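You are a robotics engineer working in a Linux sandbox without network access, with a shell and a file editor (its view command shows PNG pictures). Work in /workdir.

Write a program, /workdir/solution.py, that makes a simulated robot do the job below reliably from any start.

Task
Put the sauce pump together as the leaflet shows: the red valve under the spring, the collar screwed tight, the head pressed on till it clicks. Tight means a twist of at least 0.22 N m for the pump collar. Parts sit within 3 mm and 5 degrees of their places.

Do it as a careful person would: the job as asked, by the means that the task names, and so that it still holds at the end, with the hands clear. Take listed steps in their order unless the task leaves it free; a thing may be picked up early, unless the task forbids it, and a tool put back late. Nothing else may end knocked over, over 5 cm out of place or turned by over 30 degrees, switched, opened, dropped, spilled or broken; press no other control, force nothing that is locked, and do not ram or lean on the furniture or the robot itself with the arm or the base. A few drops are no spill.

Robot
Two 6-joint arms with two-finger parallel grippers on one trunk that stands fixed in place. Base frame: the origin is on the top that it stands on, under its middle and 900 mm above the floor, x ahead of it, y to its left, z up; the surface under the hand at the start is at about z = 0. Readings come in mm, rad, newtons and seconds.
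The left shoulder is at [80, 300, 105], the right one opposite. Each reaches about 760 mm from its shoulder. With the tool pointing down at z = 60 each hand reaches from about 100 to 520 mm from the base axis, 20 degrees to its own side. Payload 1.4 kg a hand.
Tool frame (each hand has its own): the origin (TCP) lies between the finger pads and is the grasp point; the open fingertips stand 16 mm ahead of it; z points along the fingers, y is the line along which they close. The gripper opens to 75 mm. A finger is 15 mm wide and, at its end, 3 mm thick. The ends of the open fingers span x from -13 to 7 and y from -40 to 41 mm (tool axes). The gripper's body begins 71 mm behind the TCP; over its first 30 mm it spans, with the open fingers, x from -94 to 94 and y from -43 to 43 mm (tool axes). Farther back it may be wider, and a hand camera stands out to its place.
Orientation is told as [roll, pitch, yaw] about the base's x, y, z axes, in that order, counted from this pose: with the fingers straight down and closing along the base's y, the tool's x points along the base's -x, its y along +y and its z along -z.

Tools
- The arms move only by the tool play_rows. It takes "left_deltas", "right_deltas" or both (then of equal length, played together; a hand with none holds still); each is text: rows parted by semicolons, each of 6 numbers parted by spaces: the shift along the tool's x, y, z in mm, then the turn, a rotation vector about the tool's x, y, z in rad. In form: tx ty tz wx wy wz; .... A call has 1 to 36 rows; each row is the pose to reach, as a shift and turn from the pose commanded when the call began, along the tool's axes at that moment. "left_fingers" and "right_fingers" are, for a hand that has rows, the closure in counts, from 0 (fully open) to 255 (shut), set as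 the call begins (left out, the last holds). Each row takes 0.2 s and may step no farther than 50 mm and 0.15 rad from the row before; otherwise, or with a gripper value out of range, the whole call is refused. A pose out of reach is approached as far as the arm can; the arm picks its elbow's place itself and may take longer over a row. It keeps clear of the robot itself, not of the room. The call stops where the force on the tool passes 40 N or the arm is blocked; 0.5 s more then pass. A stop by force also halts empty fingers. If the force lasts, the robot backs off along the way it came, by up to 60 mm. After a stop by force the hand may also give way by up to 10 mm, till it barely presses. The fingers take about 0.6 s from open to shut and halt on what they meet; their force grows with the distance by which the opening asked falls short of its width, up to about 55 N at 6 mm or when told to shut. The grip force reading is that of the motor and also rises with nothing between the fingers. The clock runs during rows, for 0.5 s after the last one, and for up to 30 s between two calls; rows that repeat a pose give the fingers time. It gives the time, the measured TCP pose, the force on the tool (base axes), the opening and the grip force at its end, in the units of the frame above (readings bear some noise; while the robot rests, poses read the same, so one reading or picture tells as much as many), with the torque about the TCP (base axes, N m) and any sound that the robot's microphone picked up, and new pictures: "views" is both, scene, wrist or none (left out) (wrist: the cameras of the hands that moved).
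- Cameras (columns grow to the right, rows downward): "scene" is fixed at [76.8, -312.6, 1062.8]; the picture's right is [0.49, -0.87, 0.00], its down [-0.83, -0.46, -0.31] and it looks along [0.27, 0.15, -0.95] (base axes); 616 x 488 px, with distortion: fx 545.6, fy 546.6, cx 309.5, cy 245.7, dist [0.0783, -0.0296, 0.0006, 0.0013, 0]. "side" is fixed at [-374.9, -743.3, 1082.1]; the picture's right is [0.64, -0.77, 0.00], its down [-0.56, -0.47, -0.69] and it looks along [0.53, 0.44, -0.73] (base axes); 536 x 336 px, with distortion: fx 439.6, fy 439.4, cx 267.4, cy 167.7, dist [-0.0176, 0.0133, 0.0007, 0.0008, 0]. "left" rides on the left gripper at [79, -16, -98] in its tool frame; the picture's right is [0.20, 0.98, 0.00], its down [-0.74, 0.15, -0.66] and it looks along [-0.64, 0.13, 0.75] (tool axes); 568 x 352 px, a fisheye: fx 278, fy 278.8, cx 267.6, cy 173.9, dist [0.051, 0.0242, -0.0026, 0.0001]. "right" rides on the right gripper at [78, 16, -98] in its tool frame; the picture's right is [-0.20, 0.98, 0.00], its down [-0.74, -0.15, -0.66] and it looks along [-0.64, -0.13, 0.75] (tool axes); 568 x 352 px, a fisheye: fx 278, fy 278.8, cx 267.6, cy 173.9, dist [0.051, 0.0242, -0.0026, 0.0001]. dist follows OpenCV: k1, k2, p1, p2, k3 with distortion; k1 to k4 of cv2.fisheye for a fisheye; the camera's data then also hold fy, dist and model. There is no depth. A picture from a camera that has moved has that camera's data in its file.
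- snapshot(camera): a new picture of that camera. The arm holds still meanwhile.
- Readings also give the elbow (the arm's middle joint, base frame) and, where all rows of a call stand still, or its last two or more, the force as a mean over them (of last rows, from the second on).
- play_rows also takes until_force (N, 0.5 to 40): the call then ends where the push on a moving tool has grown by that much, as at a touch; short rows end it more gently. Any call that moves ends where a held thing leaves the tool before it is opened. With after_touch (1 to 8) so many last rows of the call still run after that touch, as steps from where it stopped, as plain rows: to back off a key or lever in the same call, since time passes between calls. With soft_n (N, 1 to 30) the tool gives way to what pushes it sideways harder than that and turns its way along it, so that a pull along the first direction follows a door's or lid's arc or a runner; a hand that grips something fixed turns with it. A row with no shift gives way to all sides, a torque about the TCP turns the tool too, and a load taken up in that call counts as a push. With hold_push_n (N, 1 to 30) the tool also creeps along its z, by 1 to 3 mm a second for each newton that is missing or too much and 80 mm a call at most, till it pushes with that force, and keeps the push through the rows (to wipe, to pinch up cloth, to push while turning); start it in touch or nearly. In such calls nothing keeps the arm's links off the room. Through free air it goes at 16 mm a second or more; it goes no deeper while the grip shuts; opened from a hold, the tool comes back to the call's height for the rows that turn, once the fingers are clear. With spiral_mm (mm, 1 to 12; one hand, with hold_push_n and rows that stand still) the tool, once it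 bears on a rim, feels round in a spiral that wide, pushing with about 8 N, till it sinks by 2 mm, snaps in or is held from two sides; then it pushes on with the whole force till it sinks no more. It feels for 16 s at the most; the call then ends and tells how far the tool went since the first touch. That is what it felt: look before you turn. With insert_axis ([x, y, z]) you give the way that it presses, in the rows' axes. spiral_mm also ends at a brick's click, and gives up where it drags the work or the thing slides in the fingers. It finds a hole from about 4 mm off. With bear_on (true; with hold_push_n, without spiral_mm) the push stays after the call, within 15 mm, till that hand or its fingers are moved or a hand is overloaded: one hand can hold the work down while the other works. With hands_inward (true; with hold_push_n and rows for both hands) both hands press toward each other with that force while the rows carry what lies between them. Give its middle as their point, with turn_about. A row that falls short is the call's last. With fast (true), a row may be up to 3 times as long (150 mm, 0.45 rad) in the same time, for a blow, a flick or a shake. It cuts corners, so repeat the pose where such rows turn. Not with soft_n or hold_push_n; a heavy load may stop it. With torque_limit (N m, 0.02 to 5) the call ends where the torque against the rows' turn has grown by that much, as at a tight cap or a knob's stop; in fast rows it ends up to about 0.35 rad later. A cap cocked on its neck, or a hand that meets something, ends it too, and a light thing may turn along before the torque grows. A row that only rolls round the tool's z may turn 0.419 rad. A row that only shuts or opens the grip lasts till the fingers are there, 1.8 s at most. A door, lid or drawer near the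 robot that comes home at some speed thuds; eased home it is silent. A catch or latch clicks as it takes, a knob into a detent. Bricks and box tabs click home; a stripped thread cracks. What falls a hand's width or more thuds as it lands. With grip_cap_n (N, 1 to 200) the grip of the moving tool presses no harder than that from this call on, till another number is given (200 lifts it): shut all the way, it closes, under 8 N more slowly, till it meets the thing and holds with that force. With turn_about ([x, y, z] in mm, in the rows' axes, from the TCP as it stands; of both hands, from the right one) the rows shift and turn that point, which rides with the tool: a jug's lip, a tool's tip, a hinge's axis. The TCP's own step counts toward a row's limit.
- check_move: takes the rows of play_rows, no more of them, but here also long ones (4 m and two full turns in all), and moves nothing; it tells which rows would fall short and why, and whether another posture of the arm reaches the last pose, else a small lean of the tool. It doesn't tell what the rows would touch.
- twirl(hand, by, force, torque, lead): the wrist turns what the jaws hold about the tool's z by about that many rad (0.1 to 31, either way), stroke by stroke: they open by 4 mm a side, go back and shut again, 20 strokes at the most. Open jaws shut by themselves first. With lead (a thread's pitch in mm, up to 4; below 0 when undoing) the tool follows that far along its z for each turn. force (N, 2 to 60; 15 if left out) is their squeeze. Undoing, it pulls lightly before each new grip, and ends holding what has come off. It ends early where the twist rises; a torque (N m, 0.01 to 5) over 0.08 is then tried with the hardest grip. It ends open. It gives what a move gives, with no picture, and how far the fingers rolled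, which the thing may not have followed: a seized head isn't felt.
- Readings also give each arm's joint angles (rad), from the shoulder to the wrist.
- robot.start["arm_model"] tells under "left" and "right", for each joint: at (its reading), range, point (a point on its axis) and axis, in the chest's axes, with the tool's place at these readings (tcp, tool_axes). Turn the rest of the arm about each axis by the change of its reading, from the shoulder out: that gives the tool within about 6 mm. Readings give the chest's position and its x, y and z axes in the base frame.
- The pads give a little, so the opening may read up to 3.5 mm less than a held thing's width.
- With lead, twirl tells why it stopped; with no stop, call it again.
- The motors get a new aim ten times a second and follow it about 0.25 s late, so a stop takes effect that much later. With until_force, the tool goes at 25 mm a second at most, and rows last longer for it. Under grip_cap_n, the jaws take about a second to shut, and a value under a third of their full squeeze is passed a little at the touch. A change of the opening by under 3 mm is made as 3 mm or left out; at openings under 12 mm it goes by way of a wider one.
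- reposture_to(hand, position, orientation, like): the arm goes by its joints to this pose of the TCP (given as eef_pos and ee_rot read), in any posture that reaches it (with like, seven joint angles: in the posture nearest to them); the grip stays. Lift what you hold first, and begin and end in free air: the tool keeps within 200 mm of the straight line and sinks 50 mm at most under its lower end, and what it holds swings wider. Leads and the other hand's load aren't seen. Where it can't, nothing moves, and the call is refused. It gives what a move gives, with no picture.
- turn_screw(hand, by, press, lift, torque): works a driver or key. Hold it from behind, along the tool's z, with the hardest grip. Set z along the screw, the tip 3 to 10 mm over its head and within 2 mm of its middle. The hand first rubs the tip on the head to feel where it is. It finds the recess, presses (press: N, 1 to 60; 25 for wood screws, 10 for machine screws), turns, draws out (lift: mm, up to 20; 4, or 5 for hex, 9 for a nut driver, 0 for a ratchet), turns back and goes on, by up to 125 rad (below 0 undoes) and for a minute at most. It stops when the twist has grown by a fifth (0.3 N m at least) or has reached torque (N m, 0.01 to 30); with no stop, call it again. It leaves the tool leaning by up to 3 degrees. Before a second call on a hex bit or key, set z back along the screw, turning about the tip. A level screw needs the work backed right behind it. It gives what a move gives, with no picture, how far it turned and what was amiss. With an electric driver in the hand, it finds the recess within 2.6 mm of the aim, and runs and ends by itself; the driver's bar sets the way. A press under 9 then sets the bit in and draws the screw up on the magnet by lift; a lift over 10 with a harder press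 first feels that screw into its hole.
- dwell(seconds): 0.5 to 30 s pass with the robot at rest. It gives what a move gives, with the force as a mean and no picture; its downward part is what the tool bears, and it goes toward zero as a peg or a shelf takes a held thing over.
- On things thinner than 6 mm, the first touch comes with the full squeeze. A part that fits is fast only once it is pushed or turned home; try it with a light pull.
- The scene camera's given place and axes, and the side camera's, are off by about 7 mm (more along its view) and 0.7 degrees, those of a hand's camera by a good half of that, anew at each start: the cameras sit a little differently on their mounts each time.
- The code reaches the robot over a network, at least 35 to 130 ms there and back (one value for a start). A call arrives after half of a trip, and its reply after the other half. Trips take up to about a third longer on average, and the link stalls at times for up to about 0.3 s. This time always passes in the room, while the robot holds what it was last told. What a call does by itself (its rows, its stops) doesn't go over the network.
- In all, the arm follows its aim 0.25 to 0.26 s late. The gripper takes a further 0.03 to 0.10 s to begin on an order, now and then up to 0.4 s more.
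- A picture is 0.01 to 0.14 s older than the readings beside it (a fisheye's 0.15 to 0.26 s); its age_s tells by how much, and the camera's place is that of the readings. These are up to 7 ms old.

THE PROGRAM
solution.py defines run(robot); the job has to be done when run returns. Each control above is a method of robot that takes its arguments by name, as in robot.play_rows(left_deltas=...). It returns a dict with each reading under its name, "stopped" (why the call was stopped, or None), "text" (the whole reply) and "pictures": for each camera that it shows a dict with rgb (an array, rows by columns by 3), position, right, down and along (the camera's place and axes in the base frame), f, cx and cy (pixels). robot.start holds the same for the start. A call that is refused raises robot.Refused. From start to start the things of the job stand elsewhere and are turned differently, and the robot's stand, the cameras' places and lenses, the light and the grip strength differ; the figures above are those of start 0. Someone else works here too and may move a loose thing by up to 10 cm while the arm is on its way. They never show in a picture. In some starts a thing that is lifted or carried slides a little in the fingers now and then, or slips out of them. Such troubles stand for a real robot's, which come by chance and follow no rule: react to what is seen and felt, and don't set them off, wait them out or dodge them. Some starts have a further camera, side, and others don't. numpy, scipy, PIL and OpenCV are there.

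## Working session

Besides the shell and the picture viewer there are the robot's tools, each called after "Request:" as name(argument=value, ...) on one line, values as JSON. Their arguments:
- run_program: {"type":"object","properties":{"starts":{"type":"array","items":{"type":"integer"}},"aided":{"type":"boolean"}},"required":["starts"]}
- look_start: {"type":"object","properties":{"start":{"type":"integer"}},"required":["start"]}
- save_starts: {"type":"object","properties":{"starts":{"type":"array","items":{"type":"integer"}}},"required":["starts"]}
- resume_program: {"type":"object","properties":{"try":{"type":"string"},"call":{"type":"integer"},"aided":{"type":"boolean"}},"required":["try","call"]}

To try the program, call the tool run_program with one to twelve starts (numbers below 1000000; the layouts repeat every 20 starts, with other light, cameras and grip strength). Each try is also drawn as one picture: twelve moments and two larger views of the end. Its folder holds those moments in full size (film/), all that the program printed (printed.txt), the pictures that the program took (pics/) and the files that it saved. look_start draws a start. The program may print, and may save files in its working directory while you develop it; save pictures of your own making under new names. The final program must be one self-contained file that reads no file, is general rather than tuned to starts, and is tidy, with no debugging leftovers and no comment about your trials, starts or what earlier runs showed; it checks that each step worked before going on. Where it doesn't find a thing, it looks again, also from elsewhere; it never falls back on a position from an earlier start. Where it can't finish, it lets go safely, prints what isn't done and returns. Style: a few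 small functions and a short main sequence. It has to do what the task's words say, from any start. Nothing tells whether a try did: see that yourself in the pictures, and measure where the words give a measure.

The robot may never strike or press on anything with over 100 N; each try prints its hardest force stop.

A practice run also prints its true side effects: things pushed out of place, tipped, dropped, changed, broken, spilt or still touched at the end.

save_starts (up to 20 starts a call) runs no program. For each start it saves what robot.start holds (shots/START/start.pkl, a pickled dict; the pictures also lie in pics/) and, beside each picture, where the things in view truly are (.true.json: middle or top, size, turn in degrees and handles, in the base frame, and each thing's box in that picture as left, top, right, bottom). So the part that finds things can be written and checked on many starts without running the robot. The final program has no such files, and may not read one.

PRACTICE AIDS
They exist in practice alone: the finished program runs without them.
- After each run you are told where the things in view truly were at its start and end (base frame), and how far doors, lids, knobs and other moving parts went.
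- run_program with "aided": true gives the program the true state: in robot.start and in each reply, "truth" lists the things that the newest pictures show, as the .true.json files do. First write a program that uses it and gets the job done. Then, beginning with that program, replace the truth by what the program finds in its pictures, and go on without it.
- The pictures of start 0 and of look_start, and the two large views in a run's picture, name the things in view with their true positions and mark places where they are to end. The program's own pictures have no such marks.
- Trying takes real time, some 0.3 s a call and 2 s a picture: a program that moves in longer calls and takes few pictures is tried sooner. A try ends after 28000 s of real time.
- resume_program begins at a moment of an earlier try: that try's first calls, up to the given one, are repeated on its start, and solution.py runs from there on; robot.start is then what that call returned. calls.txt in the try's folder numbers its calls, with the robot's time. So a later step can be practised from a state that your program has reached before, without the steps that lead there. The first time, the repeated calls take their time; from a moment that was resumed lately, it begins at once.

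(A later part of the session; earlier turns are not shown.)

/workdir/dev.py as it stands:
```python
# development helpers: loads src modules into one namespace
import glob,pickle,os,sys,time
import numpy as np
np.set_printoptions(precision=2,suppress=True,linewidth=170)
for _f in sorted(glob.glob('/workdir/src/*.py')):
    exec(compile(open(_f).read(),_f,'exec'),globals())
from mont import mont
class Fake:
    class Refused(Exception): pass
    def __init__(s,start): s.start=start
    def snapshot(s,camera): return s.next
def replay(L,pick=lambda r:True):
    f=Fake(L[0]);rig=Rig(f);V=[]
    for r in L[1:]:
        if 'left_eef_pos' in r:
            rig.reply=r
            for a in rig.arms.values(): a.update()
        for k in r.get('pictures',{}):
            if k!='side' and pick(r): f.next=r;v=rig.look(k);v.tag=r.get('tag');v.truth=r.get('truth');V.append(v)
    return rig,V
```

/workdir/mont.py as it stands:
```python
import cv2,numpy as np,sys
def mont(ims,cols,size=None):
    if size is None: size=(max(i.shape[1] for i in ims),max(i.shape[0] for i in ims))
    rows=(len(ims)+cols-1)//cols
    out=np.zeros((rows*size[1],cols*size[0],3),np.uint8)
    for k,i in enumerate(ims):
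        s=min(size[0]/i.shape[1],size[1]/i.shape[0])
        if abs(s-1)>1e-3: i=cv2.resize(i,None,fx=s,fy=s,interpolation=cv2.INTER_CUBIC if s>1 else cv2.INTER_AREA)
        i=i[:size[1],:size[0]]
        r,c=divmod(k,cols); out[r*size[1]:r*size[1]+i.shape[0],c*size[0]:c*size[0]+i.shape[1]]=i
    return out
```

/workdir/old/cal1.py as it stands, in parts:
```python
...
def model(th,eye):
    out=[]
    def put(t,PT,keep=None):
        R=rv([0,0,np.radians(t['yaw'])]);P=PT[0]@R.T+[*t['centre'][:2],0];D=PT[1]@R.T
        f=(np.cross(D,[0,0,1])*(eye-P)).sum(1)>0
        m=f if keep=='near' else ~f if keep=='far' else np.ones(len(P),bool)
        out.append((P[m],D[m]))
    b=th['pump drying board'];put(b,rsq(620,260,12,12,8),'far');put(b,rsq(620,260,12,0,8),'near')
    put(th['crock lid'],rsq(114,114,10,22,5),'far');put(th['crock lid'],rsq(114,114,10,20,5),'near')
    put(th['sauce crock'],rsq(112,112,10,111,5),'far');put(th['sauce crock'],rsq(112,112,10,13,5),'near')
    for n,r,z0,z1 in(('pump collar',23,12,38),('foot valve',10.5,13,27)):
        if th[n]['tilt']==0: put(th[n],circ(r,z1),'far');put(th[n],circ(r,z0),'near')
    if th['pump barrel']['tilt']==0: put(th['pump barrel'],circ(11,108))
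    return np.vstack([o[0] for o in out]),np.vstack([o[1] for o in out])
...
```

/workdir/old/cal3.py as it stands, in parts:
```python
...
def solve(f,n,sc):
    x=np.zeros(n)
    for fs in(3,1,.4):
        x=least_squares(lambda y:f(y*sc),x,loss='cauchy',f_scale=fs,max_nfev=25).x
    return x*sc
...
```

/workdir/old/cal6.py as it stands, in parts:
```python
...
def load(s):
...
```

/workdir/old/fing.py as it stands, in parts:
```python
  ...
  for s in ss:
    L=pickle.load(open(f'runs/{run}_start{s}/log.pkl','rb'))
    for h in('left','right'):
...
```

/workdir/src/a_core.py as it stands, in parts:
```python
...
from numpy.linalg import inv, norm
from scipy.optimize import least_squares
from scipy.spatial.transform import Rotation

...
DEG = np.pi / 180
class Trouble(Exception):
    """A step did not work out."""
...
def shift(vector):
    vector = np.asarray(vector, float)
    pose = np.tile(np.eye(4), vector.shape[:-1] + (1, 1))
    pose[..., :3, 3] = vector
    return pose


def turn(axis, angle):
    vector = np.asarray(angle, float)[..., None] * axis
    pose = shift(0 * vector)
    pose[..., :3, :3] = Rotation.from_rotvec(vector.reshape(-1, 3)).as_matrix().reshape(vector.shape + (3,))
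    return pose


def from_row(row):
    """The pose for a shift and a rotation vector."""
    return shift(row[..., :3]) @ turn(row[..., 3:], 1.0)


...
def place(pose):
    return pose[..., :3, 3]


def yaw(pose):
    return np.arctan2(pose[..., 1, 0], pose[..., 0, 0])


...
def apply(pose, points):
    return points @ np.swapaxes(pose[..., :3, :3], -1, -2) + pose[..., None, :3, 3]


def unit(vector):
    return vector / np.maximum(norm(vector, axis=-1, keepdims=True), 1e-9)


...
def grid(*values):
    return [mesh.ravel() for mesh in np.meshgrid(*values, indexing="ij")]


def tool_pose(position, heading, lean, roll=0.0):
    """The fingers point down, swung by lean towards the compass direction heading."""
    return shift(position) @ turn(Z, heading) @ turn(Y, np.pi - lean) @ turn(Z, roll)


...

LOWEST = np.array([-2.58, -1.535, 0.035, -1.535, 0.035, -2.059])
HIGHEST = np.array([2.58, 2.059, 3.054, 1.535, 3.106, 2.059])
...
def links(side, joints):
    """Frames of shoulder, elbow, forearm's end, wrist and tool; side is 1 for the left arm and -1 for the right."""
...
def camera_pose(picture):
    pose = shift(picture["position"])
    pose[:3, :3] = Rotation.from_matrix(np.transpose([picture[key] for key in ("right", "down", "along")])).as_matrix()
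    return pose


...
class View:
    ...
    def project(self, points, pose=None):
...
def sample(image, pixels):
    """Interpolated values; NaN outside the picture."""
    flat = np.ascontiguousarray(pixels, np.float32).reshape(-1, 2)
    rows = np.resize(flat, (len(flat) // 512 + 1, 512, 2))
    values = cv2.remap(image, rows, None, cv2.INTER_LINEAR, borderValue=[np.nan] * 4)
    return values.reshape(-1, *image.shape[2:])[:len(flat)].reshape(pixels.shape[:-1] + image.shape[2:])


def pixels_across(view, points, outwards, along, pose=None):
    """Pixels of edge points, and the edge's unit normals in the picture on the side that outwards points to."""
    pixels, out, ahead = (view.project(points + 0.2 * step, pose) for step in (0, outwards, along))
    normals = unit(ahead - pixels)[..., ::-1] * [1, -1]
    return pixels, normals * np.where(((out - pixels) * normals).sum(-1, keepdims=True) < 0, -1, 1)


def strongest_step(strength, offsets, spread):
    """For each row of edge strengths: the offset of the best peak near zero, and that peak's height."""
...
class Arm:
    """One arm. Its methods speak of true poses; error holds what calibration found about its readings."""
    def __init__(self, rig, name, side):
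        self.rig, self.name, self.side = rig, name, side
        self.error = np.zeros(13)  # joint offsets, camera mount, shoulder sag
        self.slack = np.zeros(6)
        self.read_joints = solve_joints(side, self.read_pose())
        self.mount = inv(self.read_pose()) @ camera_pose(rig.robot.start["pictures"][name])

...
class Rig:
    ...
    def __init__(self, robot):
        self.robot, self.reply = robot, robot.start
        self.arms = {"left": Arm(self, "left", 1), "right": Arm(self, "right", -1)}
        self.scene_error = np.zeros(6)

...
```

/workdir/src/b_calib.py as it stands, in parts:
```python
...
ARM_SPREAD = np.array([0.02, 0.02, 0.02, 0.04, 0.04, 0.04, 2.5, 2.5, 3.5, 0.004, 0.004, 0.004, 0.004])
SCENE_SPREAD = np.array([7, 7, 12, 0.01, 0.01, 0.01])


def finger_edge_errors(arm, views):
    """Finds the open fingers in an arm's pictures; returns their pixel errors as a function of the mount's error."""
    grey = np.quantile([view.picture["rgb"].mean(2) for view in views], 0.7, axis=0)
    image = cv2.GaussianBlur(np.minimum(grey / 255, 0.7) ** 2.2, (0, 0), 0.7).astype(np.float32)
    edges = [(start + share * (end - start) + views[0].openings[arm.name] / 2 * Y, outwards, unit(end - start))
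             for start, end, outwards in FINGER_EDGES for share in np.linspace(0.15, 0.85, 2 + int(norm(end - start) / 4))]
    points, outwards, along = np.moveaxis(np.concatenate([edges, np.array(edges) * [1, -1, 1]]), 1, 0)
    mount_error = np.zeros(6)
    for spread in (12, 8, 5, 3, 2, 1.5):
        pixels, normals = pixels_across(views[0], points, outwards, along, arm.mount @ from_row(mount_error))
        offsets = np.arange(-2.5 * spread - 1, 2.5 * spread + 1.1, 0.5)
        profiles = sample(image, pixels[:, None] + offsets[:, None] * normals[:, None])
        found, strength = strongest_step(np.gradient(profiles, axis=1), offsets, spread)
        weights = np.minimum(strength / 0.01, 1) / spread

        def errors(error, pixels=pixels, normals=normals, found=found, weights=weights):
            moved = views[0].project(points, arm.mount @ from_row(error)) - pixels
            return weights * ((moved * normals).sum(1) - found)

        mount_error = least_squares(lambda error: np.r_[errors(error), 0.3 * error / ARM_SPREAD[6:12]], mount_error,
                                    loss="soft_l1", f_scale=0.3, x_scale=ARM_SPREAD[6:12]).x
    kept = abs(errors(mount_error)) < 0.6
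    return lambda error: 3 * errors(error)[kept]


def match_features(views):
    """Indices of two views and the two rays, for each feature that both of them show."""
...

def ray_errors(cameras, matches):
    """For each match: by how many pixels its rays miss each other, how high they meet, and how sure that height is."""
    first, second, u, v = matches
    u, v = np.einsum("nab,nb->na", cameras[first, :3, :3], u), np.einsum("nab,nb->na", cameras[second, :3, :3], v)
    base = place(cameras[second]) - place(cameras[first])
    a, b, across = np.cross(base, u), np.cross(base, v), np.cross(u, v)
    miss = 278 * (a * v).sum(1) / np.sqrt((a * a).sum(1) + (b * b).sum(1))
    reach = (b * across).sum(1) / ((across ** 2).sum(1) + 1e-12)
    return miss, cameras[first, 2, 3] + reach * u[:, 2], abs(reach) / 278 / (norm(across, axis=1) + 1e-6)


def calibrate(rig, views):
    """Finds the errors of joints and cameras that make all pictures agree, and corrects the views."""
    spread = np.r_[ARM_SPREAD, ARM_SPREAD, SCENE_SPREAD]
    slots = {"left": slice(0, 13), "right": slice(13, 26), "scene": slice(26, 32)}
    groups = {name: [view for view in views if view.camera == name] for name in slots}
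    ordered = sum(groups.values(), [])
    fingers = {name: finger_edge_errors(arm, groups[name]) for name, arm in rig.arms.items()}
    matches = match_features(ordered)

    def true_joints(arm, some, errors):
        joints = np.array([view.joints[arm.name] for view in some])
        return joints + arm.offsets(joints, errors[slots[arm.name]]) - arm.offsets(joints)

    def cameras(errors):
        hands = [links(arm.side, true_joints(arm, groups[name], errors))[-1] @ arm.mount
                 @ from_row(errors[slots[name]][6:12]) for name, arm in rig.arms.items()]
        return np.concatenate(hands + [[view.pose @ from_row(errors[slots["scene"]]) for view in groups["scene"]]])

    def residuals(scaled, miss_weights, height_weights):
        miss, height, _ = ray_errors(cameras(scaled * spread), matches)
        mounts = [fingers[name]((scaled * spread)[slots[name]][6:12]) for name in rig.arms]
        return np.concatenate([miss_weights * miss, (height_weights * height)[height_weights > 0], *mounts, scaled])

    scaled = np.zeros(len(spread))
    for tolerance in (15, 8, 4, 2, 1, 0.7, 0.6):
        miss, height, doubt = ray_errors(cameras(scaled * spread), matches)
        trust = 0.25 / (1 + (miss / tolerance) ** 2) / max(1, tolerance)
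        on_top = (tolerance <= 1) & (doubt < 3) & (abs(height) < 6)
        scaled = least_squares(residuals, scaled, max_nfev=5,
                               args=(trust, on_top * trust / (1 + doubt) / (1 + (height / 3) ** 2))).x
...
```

View /workdir/v/a.png

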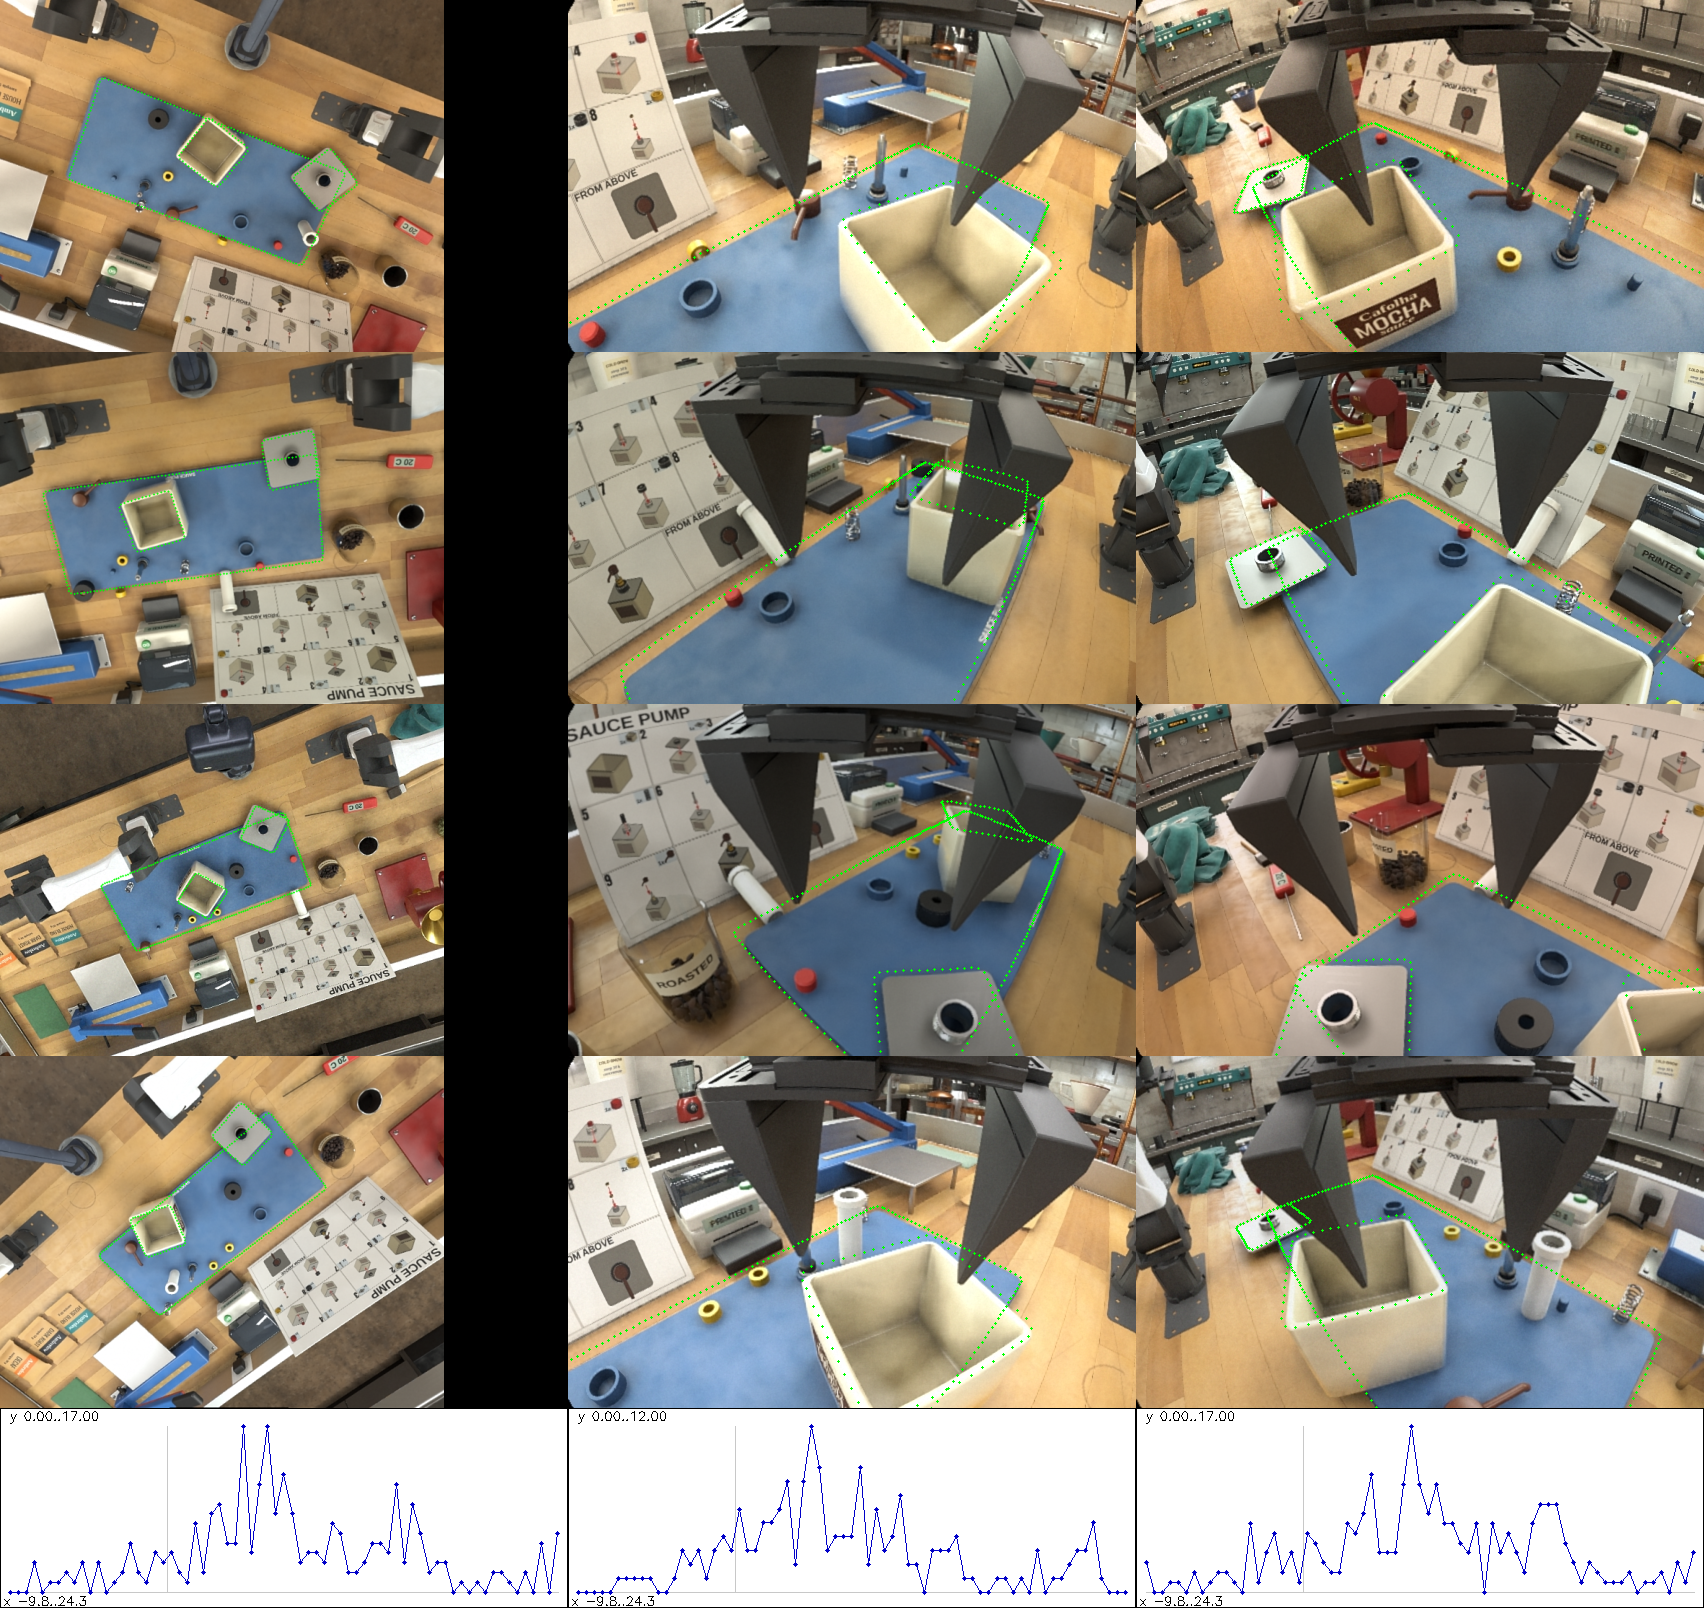

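```bash
cd /workdir && git init -q . 2>/dev/null; printf 'runs\nshots\nv\nold\n__pycache__\npics\nstart0\n*.pkl\n' > .gitignore; mv src/b_calib.py src/d_calib.py && sed -i 's/^from scipy.spatial.transform/from scipy.spatial import ConvexHull\nfrom scipy.spatial.transform/' src/a_core.py && cat > src/b_shapes.py <<'E'
# ---------------------------------------------------------------- shapes

class Solid:
    """The convex hull of some corners, with points spread along its edges."""

    def __init__(self, corners, colour=None):
        self.corners, self.colour = np.array(corners, float), colour
        self.centre = self.corners.mean(0)
        self.radius = norm(self.corners - self.centre, axis=1).max()
        hull = ConvexHull(self.corners)
        self.planes, normals, samples = np.unique(hull.equations.round(5), axis=0), hull.equations[:, :3], []
        for face, k in zip(*np.nonzero(hull.neighbors > np.arange(len(normals))[:, None])):
            other = hull.neighbors[face, k]
            if normals[face] @ normals[other] < 0.9999:
                a, b = self.corners[np.delete(hull.simplices[face], k)]
                count = int(norm(b - a) / max(3, self.radius / 12)) + 1
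                samples += [(a + (i + 0.5) / count * (b - a), (b - a) / count, normals[face], normals[other])
                            for i in range(count)]
        self.points, self.along, *self.faces = np.moveaxis(np.array(samples), 1, 0)

    def moved(self, pose):
        return Solid(apply(pose, self.corners), self.colour)

    def distance(self, points):
        """From outside a lower bound; negative inside."""
        distance = norm(points - self.centre, axis=-1) - self.radius
        near = distance < 30
        distance[near] = (points[near] @ self.planes[:, :3].T + self.planes[:, 3]).max(-1)
        return distance

    def hides(self, eye, points, depth=1.0):
        """Whether the line from the eye to each point, drawn out by depth, passes through the solid."""
        height = eye @ self.planes[:, :3].T + self.planes[:, 3] + 0.05
        slope = (points - eye) @ self.planes[:, :3].T + 1e-12
        enter = np.where(slope < 0, -height / slope, 0).max(-1)
        return np.maximum(enter, 0) < np.where(slope > 0, -height / slope, depth).min(-1).clip(None, depth)


def slab(width, depth, corner, low, high, colour=None):
    """An upright block with rounded corners."""
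    angles = (np.arange(32) + 0.5) * np.pi / 16
    round_ = np.c_[np.cos(angles), np.sin(angles)]
    rim = np.sign(round_) * [width / 2 - corner, depth / 2 - corner] + 1.002 * corner * round_
    return Solid([(*point, z) for point in rim for z in (low, high)], colour)


def disc(width, low, high, colour=None):
    return slab(width, width, width / 2, low, high, colour)


def box(x, y, z, colour=None):
    return Solid(list(itertools.product(x, y, z)), colour)


@dataclass(eq=False)
class Thing:
    name: str
    solids: list
    pose: np.ndarray = None

    def outline(self, poses, eye):
        """Where the coloured solids end as seen from the eye, for a stack of poses: for each colour the index of
        the pose and, in the thing's frame, the points, the outward directions and the steps along the edge."""
        eyes, found = place(inv(poses) @ shift(eye)), {}
        for solid in (solid for solid in self.solids if solid.colour):
            facing = [eyes @ normals.T > (normals * solid.points).sum(1) for normals in solid.faces]
            index, k = np.nonzero(facing[0] != facing[1])
            for other in (other for other in self.solids if other is not solid):
                shown = ~other.hides(eyes[index], solid.points[k], 9 if other.colour == solid.colour else 1)
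                index, k = index[shown], k[shown]
            found.setdefault(solid.colour, []).append((index, solid.points[k], sum(solid.faces)[k], solid.along[k]))
        return {colour: [np.concatenate(column) for column in zip(*pieces)] for colour, pieces in found.items()}

    def hides(self, eye, points):
        eye, points = place(inv(self.pose) @ shift(eye)), apply(inv(self.pose), points)
        return np.any([solid.hides(eye, points) for solid in self.solids], axis=0)

    def distance(self, points):
        local = apply(inv(self.pose), points)
        return np.min([solid.distance(local) for solid in self.solids], axis=0)


FINGER = np.array([(5.94, 0, 14.53), (5.94, 2.6, 14.53), (-6.11, 0, 14.53), (-6.11, 2.6, 14.53), (-18.63, 0, 0.53),
                   (-18.63, 4, 0.53), (6.57, 6.93, -12.85), (7.23, 16.75, -38), (7.3, 0, -57), (7.3, 16.75, -57),
                   (-66, 0, -57), (-66, 9, -57)])
FINGERS = [Solid(FINGER), Solid(FINGER * [1, -1, 1])]
PALM = [box((-76, 26), (-46, 46), (-82, -57)), disc(62, -135, -80).moved(shift(-44 * X)),
        box((-20, 70), (-22, 22), (-112, -88)), box((58, 98), (-36, 36), (-122, -80)),
        box((-80, -8), (-42, 42), (-200, -130))]


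def hand(tool, opening):
    """The gripper as three things."""
    return [Thing("palm", PALM, tool), Thing("finger", FINGERS[:1], tool @ shift(opening / 2 * Y)),
            Thing("finger", FINGERS[1:], tool @ shift(-opening / 2 * Y))]


def hands(view):
    """The grippers as they stood for a picture; a camera is not hidden by the palm that it sits on."""
    left, right = (hand(links(side, view.joints[name])[-1], view.openings[name]) for name, side in SIDES.items())
    own_plate = [Thing("plate", PALM[:1], dict(left=left, right=right)[view.camera][0].pose)] if view.camera in SIDES else []
    return left[view.camera == "left":] + right[view.camera == "right":] + own_plate


BOARD_TOP = 12.0
BOARD = [slab(620, 260, 14, 0, BOARD_TOP, "blue")]
E
cat > src/c_see.py <<'E'
# ---------------------------------------------------------------- seeing

def ramp(value, low, high):
    return np.clip((value - low) / (high - low), 0, 1)


def likeness(view, colour):
    """For each pixel, from 0 to 1, how well it could be a surface of that colour."""
    if colour not in view.maps:
        red, green, blue = np.moveaxis(cv2.GaussianBlur(view.picture["rgb"].astype(np.float32), (0, 0), 0.7) + 6, -1, 0)
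        view.maps[colour] = ramp(np.log(blue / red), 0.0, 0.35).astype(np.float32)
    return view.maps[colour]


def shown(view, points, covers):
    """Whether the points lie in the picture with none of the covers before them."""
    pixels, (rows, columns, _) = view.project(points), view.picture["rgb"].shape
    inside = (pixels > 3).all(-1) & (pixels < [columns - 4, rows - 4]).all(-1)
    for cover in covers + hands(view):
        inside[inside] = ~cover.hides(place(view.pose), points[inside])
    return inside


def edge_matches(view, thing, covers, spread):
    """Looks for a thing's outline within about spread mm of where it is expected. Returns the points in the thing's
    frame, the edge's normals in the picture, how far along them each edge was found, and weights."""
    matches = [(np.zeros((0, 3)), np.zeros((0, 2)), np.zeros(0), np.zeros(0))]
    image = view.maps.setdefault("linear", (view.picture["rgb"].astype(np.float32) / 255) ** 1.5)
    for colour, (_, local, outwards, along) in thing.outline(thing.pose[None], place(view.pose)).items():
        points, outwards, along = apply(thing.pose, local), outwards @ thing.pose[:3, :3].T, along @ thing.pose[:3, :3].T
        kept = shown(view, points, covers) & shown(view, points + 1.5 * unit(outwards), covers)
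        if kept.sum() < 3:
            continue
        pixels, normals = pixels_across(view, points[kept], outwards[kept], unit(along[kept]))
        reach = max(1.5, spread * view.picture["f"] / np.median(norm(points[kept] - place(view.pose), axis=1)))
        offsets = np.arange(-2 * reach - 2, 2 * reach + 2.1, 0.5)
        lines = pixels[:, None] + offsets[:, None] * normals[:, None]
        beside = normals[:, None, ::-1] * [1, -1]
        profiles = sum(sample(image, lines + k * beside) for k in (-1, 0, 1)) / 3
        step = (sample(likeness(view, colour), lines - 2 * normals[:, None])
                - sample(likeness(view, colour), lines + 2 * normals[:, None]))
        change = norm(np.gradient(profiles, axis=1), axis=-1) / (norm(profiles, axis=-1) + 0.3)
        found, strength = strongest_step(change * (ramp(step, 0.05, 0.6) + 1e-3), offsets, reach)
        matches.append((local[kept], normals, (pixels * normals).sum(1) + found, ramp(strength, 0.003, 0.03) / reach))
    return [np.concatenate(column) for column in zip(*matches)]


def edge_errors(view, match, pose, camera=None):
    points, normals, found, weights = match
    return weights * ((view.project(apply(pose, points), camera) * normals).sum(-1) - found)


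def contrast(views, thing, poses, moves, covers, band):
    """For each pose and each move of it: how well the outline parts the thing's colour from other colours."""
    total, length = np.zeros((len(poses), len(moves))), np.zeros((len(poses), 1))
    for view in views:
        centre = place(poses).mean(0)
        scale = view.picture["f"] / norm(centre - place(view.pose))
        for colour, (index, *edge) in thing.outline(poses, place(view.pose)).items():
            points, outwards, along = (np.einsum("nab,nb->na", poses[index, :3, :3], column) for column in edge)
            points += place(poses)[index]
            kept = shown(view, points, covers)
            index, points, outwards, along = index[kept], points[kept], outwards[kept], along[kept]
            pixels, normals = pixels_across(view, points, outwards, unit(along))
            slopes = np.stack([view.project(points + axis) - pixels for axis in (X, Y, Z)], 1)
            weights = norm(np.einsum("na,nab->nb", along, slopes), axis=1)
            moved = (pixels[:, None] + moves @ slopes).astype(np.float32)
            aside = (max(1.2, band * scale) * normals[:, None]).astype(np.float32)
            steps = np.nan_to_num(sample(likeness(view, colour), moved - aside) - sample(likeness(view, colour), moved + aside))
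            gather = (index == np.arange(len(poses))[:, None]) * weights
            total, length = total + gather @ steps, length + gather.sum(1, keepdims=True)
    return total / (length + 0.1 * length.max() + 5)


def best_pose(views, thing, poses, reach, step, covers=()):
    """The best of these poses, each tried on a level grid around its place; and its contrast."""
    across = np.arange(-reach, reach + 0.1, step)
    moves = np.transpose(grid(across, across, [0]))
    scores = contrast(views, thing, poses, moves, list(covers), 0.7 * step)
    pose, move = np.unravel_index(scores.argmax(), scores.shape)
    return shift(moves[move]) @ poses[pose], scores.max()


def find_board(scene):
    board = Thing("board", BOARD, shift([330, 0, 0]) @ turn(Z, -90 * DEG))
    board.pose = max((best_pose([scene], board, shift([[0, y, 0]]) @ board.pose, 100, 10) for y in range(-400, 401, 200)),
                     key=lambda result: result[1])[0]
    board.pose, score = best_pose([scene], board, board.pose @ turn(Z, np.arange(-10, 11) * DEG), 21, 3)
    if score < 0.3:
        raise Trouble("the board is not in sight")
    return board
E
python - <<'E'
s=open('/workdir/src/a_core.py').read()
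s=s.replace('''LOWEST = np.array''','''SIDES = {"left": 1, "right": -1}
LOWEST = np.array''',1).replace('''{"left": Arm(self, "left", 1), "right": Arm(self, "right", -1)}''','''{name: Arm(self, name, side) for name, side in SIDES.items()}''')
open('/workdir/src/a_core.py','w').write(s)
s=open('/workdir/src/d_calib.py').read()
i=s.index('def ray_errors')
s=s[:i]+'''def ray_errors(cameras, matches):
    """For each matched feature: by how many pixels its two rays miss each other."""
    first, second, u, v = matches
    u, v = np.einsum("nab,nb->na", cameras[first, :3, :3], u), np.einsum("nab,nb->na", cameras[second, :3, :3], v)
    base = place(cameras[second]) - place(cameras[first])
    a, b = np.cross(base, u), np.cross(base, v)
    return 278 * (a * v).sum(1) / np.sqrt((a * a).sum(1) + (b * b).sum(1))


def calibrate(rig, views, board):
    """Finds the errors of joints and cameras that make all pictures agree; corrects the views and the board."""
    spread = np.r_[ARM_SPREAD, ARM_SPREAD, SCENE_SPREAD, BOARD_SPREAD]
    slots = {"left": slice(0, 13), "right": slice(13, 26), "scene": slice(26, 32)}
    groups = {name: [view for view in views if view.camera == name] for name in slots}
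    views, first_board = sum(groups.values(), []), board.pose
    fingers = {name: finger_edge_errors(arm, groups[name]) for name, arm in rig.arms.items()}
    matches = match_features(views)
    bare = {name: np.array([view.joints[name] - arm.offsets(view.joints[name]) for view in views])
            for name, arm in rig.arms.items()}

    def state(errors):
        joints = {name: bare[name] + arm.offsets(bare[name], errors[slots[name]]) for name, arm in rig.arms.items()}
        poses = {name: links(arm.side, joints[name])[-1] @ arm.mount @ from_row(errors[slots[name]][6:12])
                 for name, arm in rig.arms.items()}
        poses["scene"] = [camera_pose(views[-1].picture) @ from_row(errors[slots["scene"]])] * len(views)
        return joints, np.array([poses[view.camera][k] for k, view in enumerate(views)]), first_board @ from_row(errors[32:])

    def residuals(scaled):
        _, cameras, board_pose = state(scaled * spread)
        mounts = [fingers[name]((scaled * spread)[slots[name]][6:12]) for name in rig.arms]
        rims = [edge_errors(view, edge, board_pose, camera) for view, edge, camera in zip(views, edges, cameras)]
        return np.concatenate([ray_errors(cameras, matches) / tolerance, *mounts, *rims])

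    scaled = np.zeros(len(spread))
    for tolerance, edge_spread in ((15, 0), (8, 0), (4, 0), (2, 0), (2, 12), (2, 6), (1.5, 3), (1.5, 2), (1.5, 1), (1.5, 1)):
        edges = [edge_matches(view, board, [], edge_spread) for view in views if edge_spread]
        scaled = robust_step(residuals, scaled)
        joints, cameras, board.pose = state(scaled * spread)
        for k, view in enumerate(views):
            view.pose, view.joints = cameras[k], {name: joints[name][k] for name in joints}
    for name, arm in rig.arms.items():
        arm.error = (scaled * spread)[slots[name]]
    rig.scene_error = (scaled * spread)[slots["scene"]]
'''
s=s.replace('''SCENE_SPREAD = np.array([7, 7, 12, 0.01, 0.01, 0.01])
''','''SCENE_SPREAD = np.array([7, 7, 12, 0.01, 0.01, 0.01])
BOARD_SPREAD = np.array([30, 30, 0.01, 1e-5, 1e-5, 0.05])
''').replace('''        mount_error = least_squares(lambda error: np.r_[errors(error), 0.3 * error / ARM_SPREAD[6:12]], mount_error,
                                    loss="soft_l1", f_scale=0.3, x_scale=ARM_SPREAD[6:12]).x
    kept = abs(errors(mount_error)) < 0.6
    return lambda error: 3 * errors(error)[kept]''','''        mount_error = ARM_SPREAD[6:12] * robust_step(lambda x: errors(x * ARM_SPREAD[6:12]), mount_error / ARM_SPREAD[6:12])
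    return errors''').replace("weights = np.minimum(strength / 0.01, 1) / spread","weights = np.minimum(strength / 0.01, 1) * 3 / spread")
open('/workdir/src/d_calib.py','w').write(s)
s=open('/workdir/src/a_core.py').read()
s=s.replace('''def tool_pose(''','''def robust_step(residuals, x, rounds=8):
    """Improves x, whose prior is the unit normal, by one linearisation; residuals well over 0.5 count as outliers."""
    here = residuals(x)
    slopes = np.transpose([(residuals(x + 1e-3 * axis) - here) / 1e-3 for axis in np.eye(len(x))])
    step = 0 * x
    for _ in range(rounds):
        weighted = slopes.T * (1 / (1 + ((here + slopes @ step) / 0.5) ** 2))
        step = -np.linalg.solve(weighted @ slopes + np.eye(len(x)), weighted @ here + x)
    return x + step


def tool_pose(''').replace("from scipy.optimize import least_squares\n","")
open('/workdir/src/a_core.py','w').write(s)
E
cat > t_cal.py <<'E'
from dev import *
ims=[];out={}
for run,s in [('006',2),('006',9),('006',16),('006',19)]:
    L=pickle.load(open(f'runs/{run}_start{s}/log.pkl','rb'))
    rig,V=replay(L,lambda r:r.get('tag')=='cal' or 'scene' in r['pictures'])
    th={t['name']:t for r in L for t in r['truth']}
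    t=time.process_time();board=find_board(V[0]);print(place(board.pose),yaw(board.pose)/DEG,th['pump drying board']['centre'],time.process_time()-t)
    calibrate(rig,V,board);print(s,'t %.1f'%(time.process_time()-t),place(board.pose),yaw(board.pose)/DEG)
    for a in rig.arms.values(): print('  ',a.error[:6]/DEG,a.error[6:9],a.error[9:]/DEG)
    m=match_features(V);miss=ray_errors(np.array([v.pose for v in V]),m)
    E=[edge_matches(v,board,[],1) for v in V]
    print('  miss',np.median(abs(miss)),(abs(miss)<1.2).sum(),np.array([np.median(abs(edge_errors(v,e,board.pose)/(e[3]+1e-9))[e[3]>.2]) for v,e in zip(V,E)]))
    for v in [V[4],V[12],V[15]]:
        im=v.picture['rgb'][:,:,::-1].copy()
        for n,w,h,z in(('pump drying board',620,260,12),('sauce crock',112,112,112),('crock lid',114,114,22)):
            t=th[n];S=slab(w,h,10,z-1,z);P=apply(shift([*t['centre'][:2],0])@turn(Z,t['yaw']*DEG),S.points[S.points[:,2]==z])
            for u in v.project(P):
                if np.abs(u).max()<2000: cv2.circle(im,tuple(int(round(x)) for x in u),1,(0,255,0),-1)
        ims.append(im[::-1,::-1].copy())
cv2.imwrite('v/a.png',mont(ims[:9],3,(568,352)))
E
python t_cal.py
```

```text
[300.   3.   0.] -89.99999999999999 [313.0, 16.0, 14.0] 0.056727534000000024
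2 t 7.7 [307.1   12.56  -0.  ] -91.47099761278261
   [ 0.13  0.13  0.14 -0.22 -1.96 -1.05] [3.25 0.13 1.99] [-0.35  0.12 -0.08  0.56]
   [-2.28  1.24  1.68  1.65 -3.57  0.96] [  3.76   6.34 -10.77] [-0.36  0.04 -0.04  0.59]
  miss 0.5365552090190494 8655 [0.25 1.27 0.46 0.58 0.95 0.36 0.28 0.66 0.24 0.67 1.19 0.72 0.47 0.26 0.56 0.59 0.38]
[334. -74.   0.] -88.99999999999999 [335.0, -66.0, 14.0] 0.03105597299999907
9 t 6.4 [327.09 -60.2    0.  ] -89.49027974944427
   [ 0.28  0.73  0.19  1.79  2.33 -4.97] [-0.69  5.52 -4.2 ] [-0.14  0.05 -0.05  0.03]
   [ 1.49  1.6  -1.49  1.33  2.28 -0.99] [ 1.28 -0.01  0.26] [-0.77 -0.14 -0.06 -0.26]
  miss 0.48431293673536546 9406 [0.27 0.32 0.47 0.35 0.23 0.64  nan 0.38 0.21 1.47 1.07 0.41 0.26 0.95 1.41 0.32 0.18]
[ 323. -257.    0.] -88.99999999999999 [322.0, -230.0, 14.0] 0.03142361299999763
16 t 7.1 [ 307.27 -233.17   -0.  ] -89.38582066898644
   [-0.24  0.46  0.47  1.37 -2.06  0.08] [ 2.59  1.42 -0.04] [-0.1   0.32  0.07  0.23]
   [-0.55  0.82  0.26  2.82  0.24  2.44] [-2.74  2.23 -3.68] [-0.34  0.18  0.09  0.14]
  miss 0.44636061860356063 11043 [0.09 1.14 0.17 0.77 0.56 1.18  nan 0.5  0.14 0.64 0.35 0.54 0.41 1.09 0.6  0.48 0.63]
[347. 107.   0.] -90.99999999999999 [353.0, 127.0, 14.0] 0.03268099499999977
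19 t 7.1 [347.51 129.86  -0.  ] -90.1303514258206
   [-0.35  0.35  0.38  0.55  0.08 -0.04] [4.61 0.61 0.76] [-0.41  0.26  0.3   0.21]
   [ 0.48  0.78 -0.23 -0.34  0.06 -2.05] [ 3.77  2.85 -3.6 ] [-0.55  0.08 -0.03  0.09]
  miss 0.5206979190237706 8754 [0.12 0.55 0.15 0.93 0.49 0.31 0.18 0.45 0.29 0.23 0.61 0.65 0.44 0.6   nan 0.96 0.47]
numpy/_core/fromnumeric.py:3860: RuntimeWarning: Mean of empty slice.
  return _methods._mean(a, axis=axis, dtype=dtype,
numpy/_core/_methods.py:144: RuntimeWarning: invalid value encountered in scalar divide
  ret = ret.dtype.type(ret / rcount)
```

View /workdir/v/a.png

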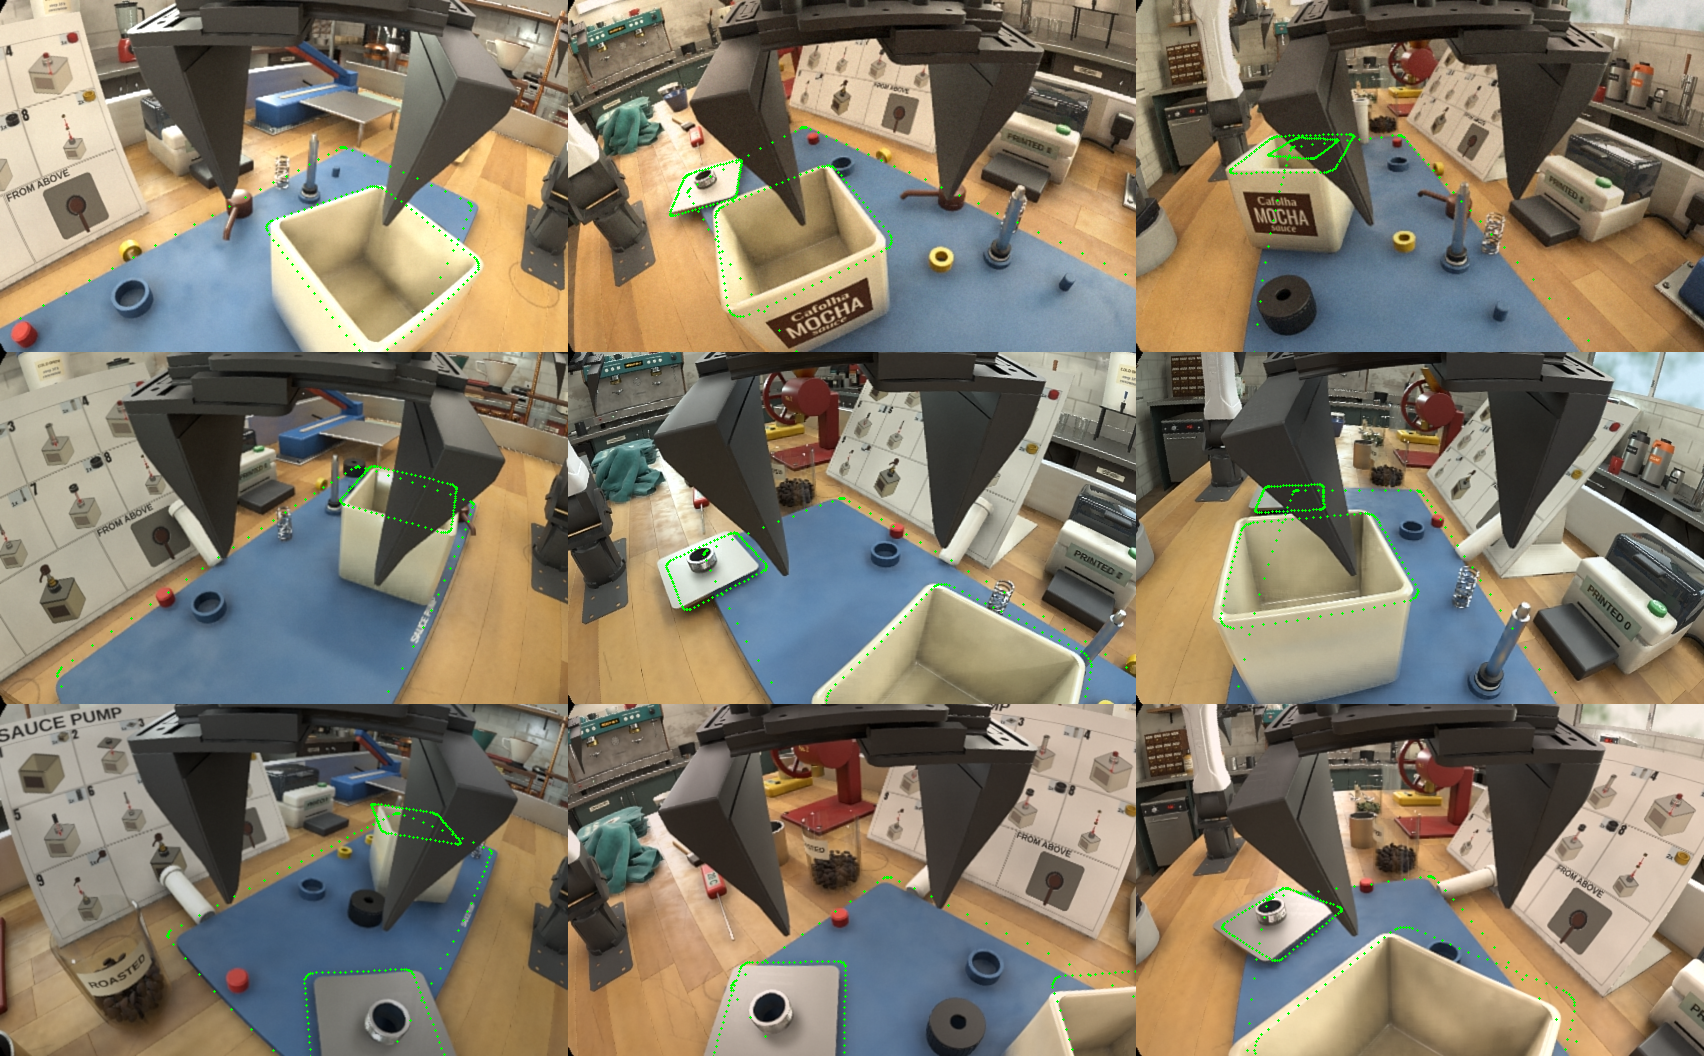

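```bash
cd /workdir && python - <<'E'
s=open('/workdir/src/d_calib.py').read()
s=s.replace('''    spread = np.r_[ARM_SPREAD, ARM_SPREAD, SCENE_SPREAD, BOARD_SPREAD]
''','''    spread = np.r_[ARM_SPREAD, ARM_SPREAD, SCENE_SPREAD, BOARD_SPREAD, np.tile(STRAY_SPREAD, len(views))]
''').replace('''        joints = {name: bare[name] + arm.offsets(bare[name], errors[slots[name]]) for name, arm in rig.arms.items()}
''','''        joints = {name: bare[name] + arm.offsets(bare[name], errors[slots[name]]) + errors[38:].reshape(-1, 6)
                  for name, arm in rig.arms.items()}
''').replace("errors[32:])","errors[32:38])").replace('''BOARD_SPREAD =''','''STRAY_SPREAD = np.array([0.05, 0.1, 0.1, 0.1, 0.1, 0.1]) * DEG
BOARD_SPREAD =''').replace('''    rig.scene_error = (scaled * spread)[slots["scene"]]
''','''    rig.scene_error = (scaled * spread)[slots["scene"]]
    rig.stray=(scaled*spread)[38:].reshape(-1,6)
''')
open('/workdir/src/d_calib.py','w').write(s)
s=open('/workdir/t_cal.py').read()
s=s.replace("    m=match_f","    print('  stray',rig.stray.std(0)/DEG)\n    m=match_f").replace("from dev import *","from dev import *\nimport warnings;warnings.simplefilter('ignore')")
open('/workdir/t_cal.py','w').write(s)
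E
python t_cal.py
```

```text
[300.   3.   0.] -89.99999999999999 [313.0, 16.0, 14.0] 0.051435678999999956
2 t 12.4 [307.58  11.37  -0.  ] -91.94101676282112
   [ 0.74  0.28 -0.59  0.18 -1.51 -0.94] [ 3.12 -0.17  3.51] [-0.12  0.12 -0.2   0.08]
   [-2.47  0.54  0.12  3.52 -3.35  1.14] [ 3.73 -0.72 -7.04] [-0.17  0.04  0.05  0.16]
  stray [0.04 0.03 0.11 0.09 0.11 0.08]
  miss 0.30328055123080355 9081 [0.21 0.32 0.19 0.36 0.29 0.31 0.19 0.22 0.14 0.42 0.41 0.27 0.3  0.18 0.34 0.25 0.21]
[334. -74.   0.] -88.99999999999999 [335.0, -66.0, 14.0] 0.03319032499999963
9 t 11.1 [326.69 -61.6   -0.  ] -89.39263593549063
   [ 0.51  1.04 -1.05  2.9   2.21 -4.76] [ 0.07  2.32 -0.58] [-0.06  0.19 -0.07  0.09]
   [ 1.68  1.62 -1.92  1.8   2.18 -0.87] [ 0.45 -1.93  4.06] [-0.63 -0.31 -0.18 -0.09]
  stray [0.04 0.04 0.08 0.06 0.11 0.07]
  miss 0.3074654919162897 9671 [0.22 0.21 0.4  0.14 0.44 0.53  nan 0.34 0.31 0.48 0.61 0.29 0.3  0.46 0.26 0.49 0.37]
[ 323. -257.    0.] -88.99999999999999 [322.0, -230.0, 14.0] 0.03577693900000156
16 t 12.0 [ 308.18 -234.12   -0.  ] -89.37404094110745
   [-0.24  0.56 -0.33  1.97 -2.07  0.14] [2.83 0.42 2.13] [0.1  0.17 0.08 0.05]
   [-0.48  0.78 -0.52  3.6   0.4   2.1 ] [-2.21  1.27 -1.24] [-0.12 -0.08  0.38 -0.04]
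  stray [0.04 0.03 0.04 0.06 0.09 0.09]
  miss 0.2207807403940442 11362 [0.17 0.18 0.18 0.1  0.37 0.23  nan 0.61 0.09 0.33 0.38 0.16 0.17 0.21 0.37 0.2  0.23]
[347. 107.   0.] -90.99999999999999 [353.0, 127.0, 14.0] 0.03539837800000356
19 t 12.0 [349.94 129.    -0.  ] -90.4331446849714
   [-0.16  0.85 -0.93  1.36  0.21 -0.14] [ 4.46 -0.49  4.  ] [-0.13  0.33  0.18  0.1 ]
   [ 0.45  0.68 -1.01  0.55  0.13 -1.66] [ 3.98  1.5  -0.66] [-0.36 -0.03 -0.14 -0.03]
  stray [0.04 0.04 0.04 0.04 0.11 0.09]
  miss 0.2980220257146065 8991 [0.12 0.21 0.14 0.31 0.41 0.15 0.18 0.26 0.35 0.14 0.27 0.09 0.28 0.39 0.13 0.4  0.17]
```

```bash
cd /workdir && cat > t_cal2.py <<'E'
import dev
from dev import *
import warnings;warnings.simplefilter('ignore')
ims=[]
for run,s in [('006',16),('006',9)]:
  for fix in(0,1):
    L=pickle.load(open(f'runs/{run}_start{s}/log.pkl','rb'))
    rig,V=replay(L,lambda r:r.get('tag')=='cal' or 'scene' in r['pictures'])
    th={t['name']:t for r in L for t in r['truth']}
    board=find_board(V[0]);dev.BOARD_SPREAD[:]=[30,30,.01,1e-5,1e-5,.05]
    if fix:
        t=th['pump drying board'];board.pose=shift([*t['centre'][:2],0])@turn(Z,t['yaw']*DEG);dev.BOARD_SPREAD[:]=[.02,.02,.01,1e-5,1e-5,.01]
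    calibrate(rig,V,board);print(s,place(board.pose),yaw(board.pose)/DEG,rig.scene_error[:3],rig.scene_error[3:]/DEG)
    for a in rig.arms.values(): print('  ',a.error[:6]/DEG,a.error[6:9],a.error[9:]/DEG)
    print('  stray',rig.stray.std(0)/DEG)
    m=match_features(V);miss=ray_errors(np.array([v.pose for v in V]),m)
    E=[edge_matches(v,board,[],1) for v in V]
    print('  miss',np.median(abs(miss)),(abs(miss)<.6).sum(),np.array([np.median(abs(edge_errors(v,e,board.pose)/(e[3]+1e-9))[e[3]>.2]) for v,e in zip(V,E)]))
    for k in (0,3,4,12):
      if s==16:
        v=V[k];e=E[k]
        im=v.picture['rgb'][:,:,::-1].copy()
        if k==0: im=cv2.resize(im[170:370,230:552],None,fx=1.76,fy=1.76)
        f=(lambda u:(u-[230,170]+.5)*1.76-.5) if k==0 else (lambda u:u)
        for u,w in zip(v.project(apply(board.pose,e[0])),e[3]): cv2.circle(im,tuple(int(round(x)) for x in f(u)),1,(0,0,255) if w>.2 else (255,0,255),-1)
        for n,w,h,z in(('sauce crock',112,112,112),('crock lid',114,114,22)):
            t=th[n];S=slab(w,h,10,z-1,z);P=apply(shift([*t['centre'][:2],0])@turn(Z,t['yaw']*DEG),S.points[S.points[:,2]==z])
            for u in v.project(P):
                if np.abs(u).max()<2000: cv2.circle(im,tuple(int(round(x)) for x in f(u)),1,(0,255,0),-1)
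        ims.append(im[::-1,::-1].copy())
cv2.imwrite('v/a.png',mont([ims[i] for i in (0,2,3,4,6,7)],3,(568,352)))
E
python t_cal2.py
```

```text
16 [ 308.18 -234.12   -0.  ] -89.37404094110745 [ -4.2    3.74 -11.43] [-0.62 -0.4   0.13]
   [-0.24  0.56 -0.33  1.97 -2.07  0.14] [2.83 0.42 2.13] [0.1  0.17 0.08 0.05]
   [-0.48  0.78 -0.52  3.6   0.4   2.1 ] [-2.21  1.27 -1.24] [-0.12 -0.08  0.38 -0.04]
  stray [0.04 0.03 0.04 0.06 0.09 0.09]
  miss 0.2207807403940442 10669 [0.17 0.18 0.18 0.1  0.37 0.23  nan 0.61 0.09 0.33 0.38 0.16 0.17 0.21 0.37 0.2  0.23]
16 [ 322. -230.   -0.] -87.19418377806278 [-2.09  1.79 -8.17] [-0.53 -0.7  -0.26]
   [-0.61  0.65 -0.89  2.52 -1.75  0.1 ] [2.83 0.43 1.92] [0.06 0.18 0.09 0.13]
   [-0.39  1.28 -1.29  3.54  0.2   1.94] [-2.38  1.09 -0.8 ] [-0.13  0.    0.41 -0.17]
  stray [0.04 0.03 0.05 0.08 0.11 0.11]
  miss 0.23496770620626736 10624 [0.95 1.27 3.15 2.98 1.95 1.01  nan 2.18 0.75 0.41 0.28 0.35 0.72 0.98 0.39 1.11 1.18]
9 [326.69 -61.6   -0.  ] -89.39263593549063 [ -0.05   1.23 -17.29] [-0.54 -0.83  0.07]
   [ 0.51  1.04 -1.05  2.9   2.21 -4.76] [ 0.07  2.32 -0.58] [-0.06  0.19 -0.07  0.09]
   [ 1.68  1.62 -1.92  1.8   2.18 -0.87] [ 0.45 -1.93  4.06] [-0.63 -0.31 -0.18 -0.09]
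  stray [0.04 0.04 0.08 0.06 0.11 0.07]
  miss 0.3074654919162897 8727 [0.22 0.21 0.4  0.14 0.44 0.53  nan 0.34 0.31 0.48 0.61 0.29 0.3  0.46 0.26 0.49 0.37]
9 [335. -66.  -0.] -88.98115100145131 [ -0.42  -1.45 -22.06] [-0.35 -0.79 -0.28]
   [ 0.02  1.44 -1.55  2.67  2.18 -4.95] [ 0.26  2.17 -0.39] [-0.07  0.11 -0.1   0.03]
   [ 1.36  2.28 -3.07  2.1   2.38 -1.53] [ 0.34 -2.42  4.84] [-0.59 -0.31  0.04 -0.12]
  stray [0.04 0.04 0.11 0.07 0.13 0.12]
  miss 0.3302684198496182 8519 [0.44 0.45 0.61 0.42 0.71 0.75  nan 0.86 0.59 0.58 0.3  0.49 0.6  0.92 0.85 0.31 0.65]
```

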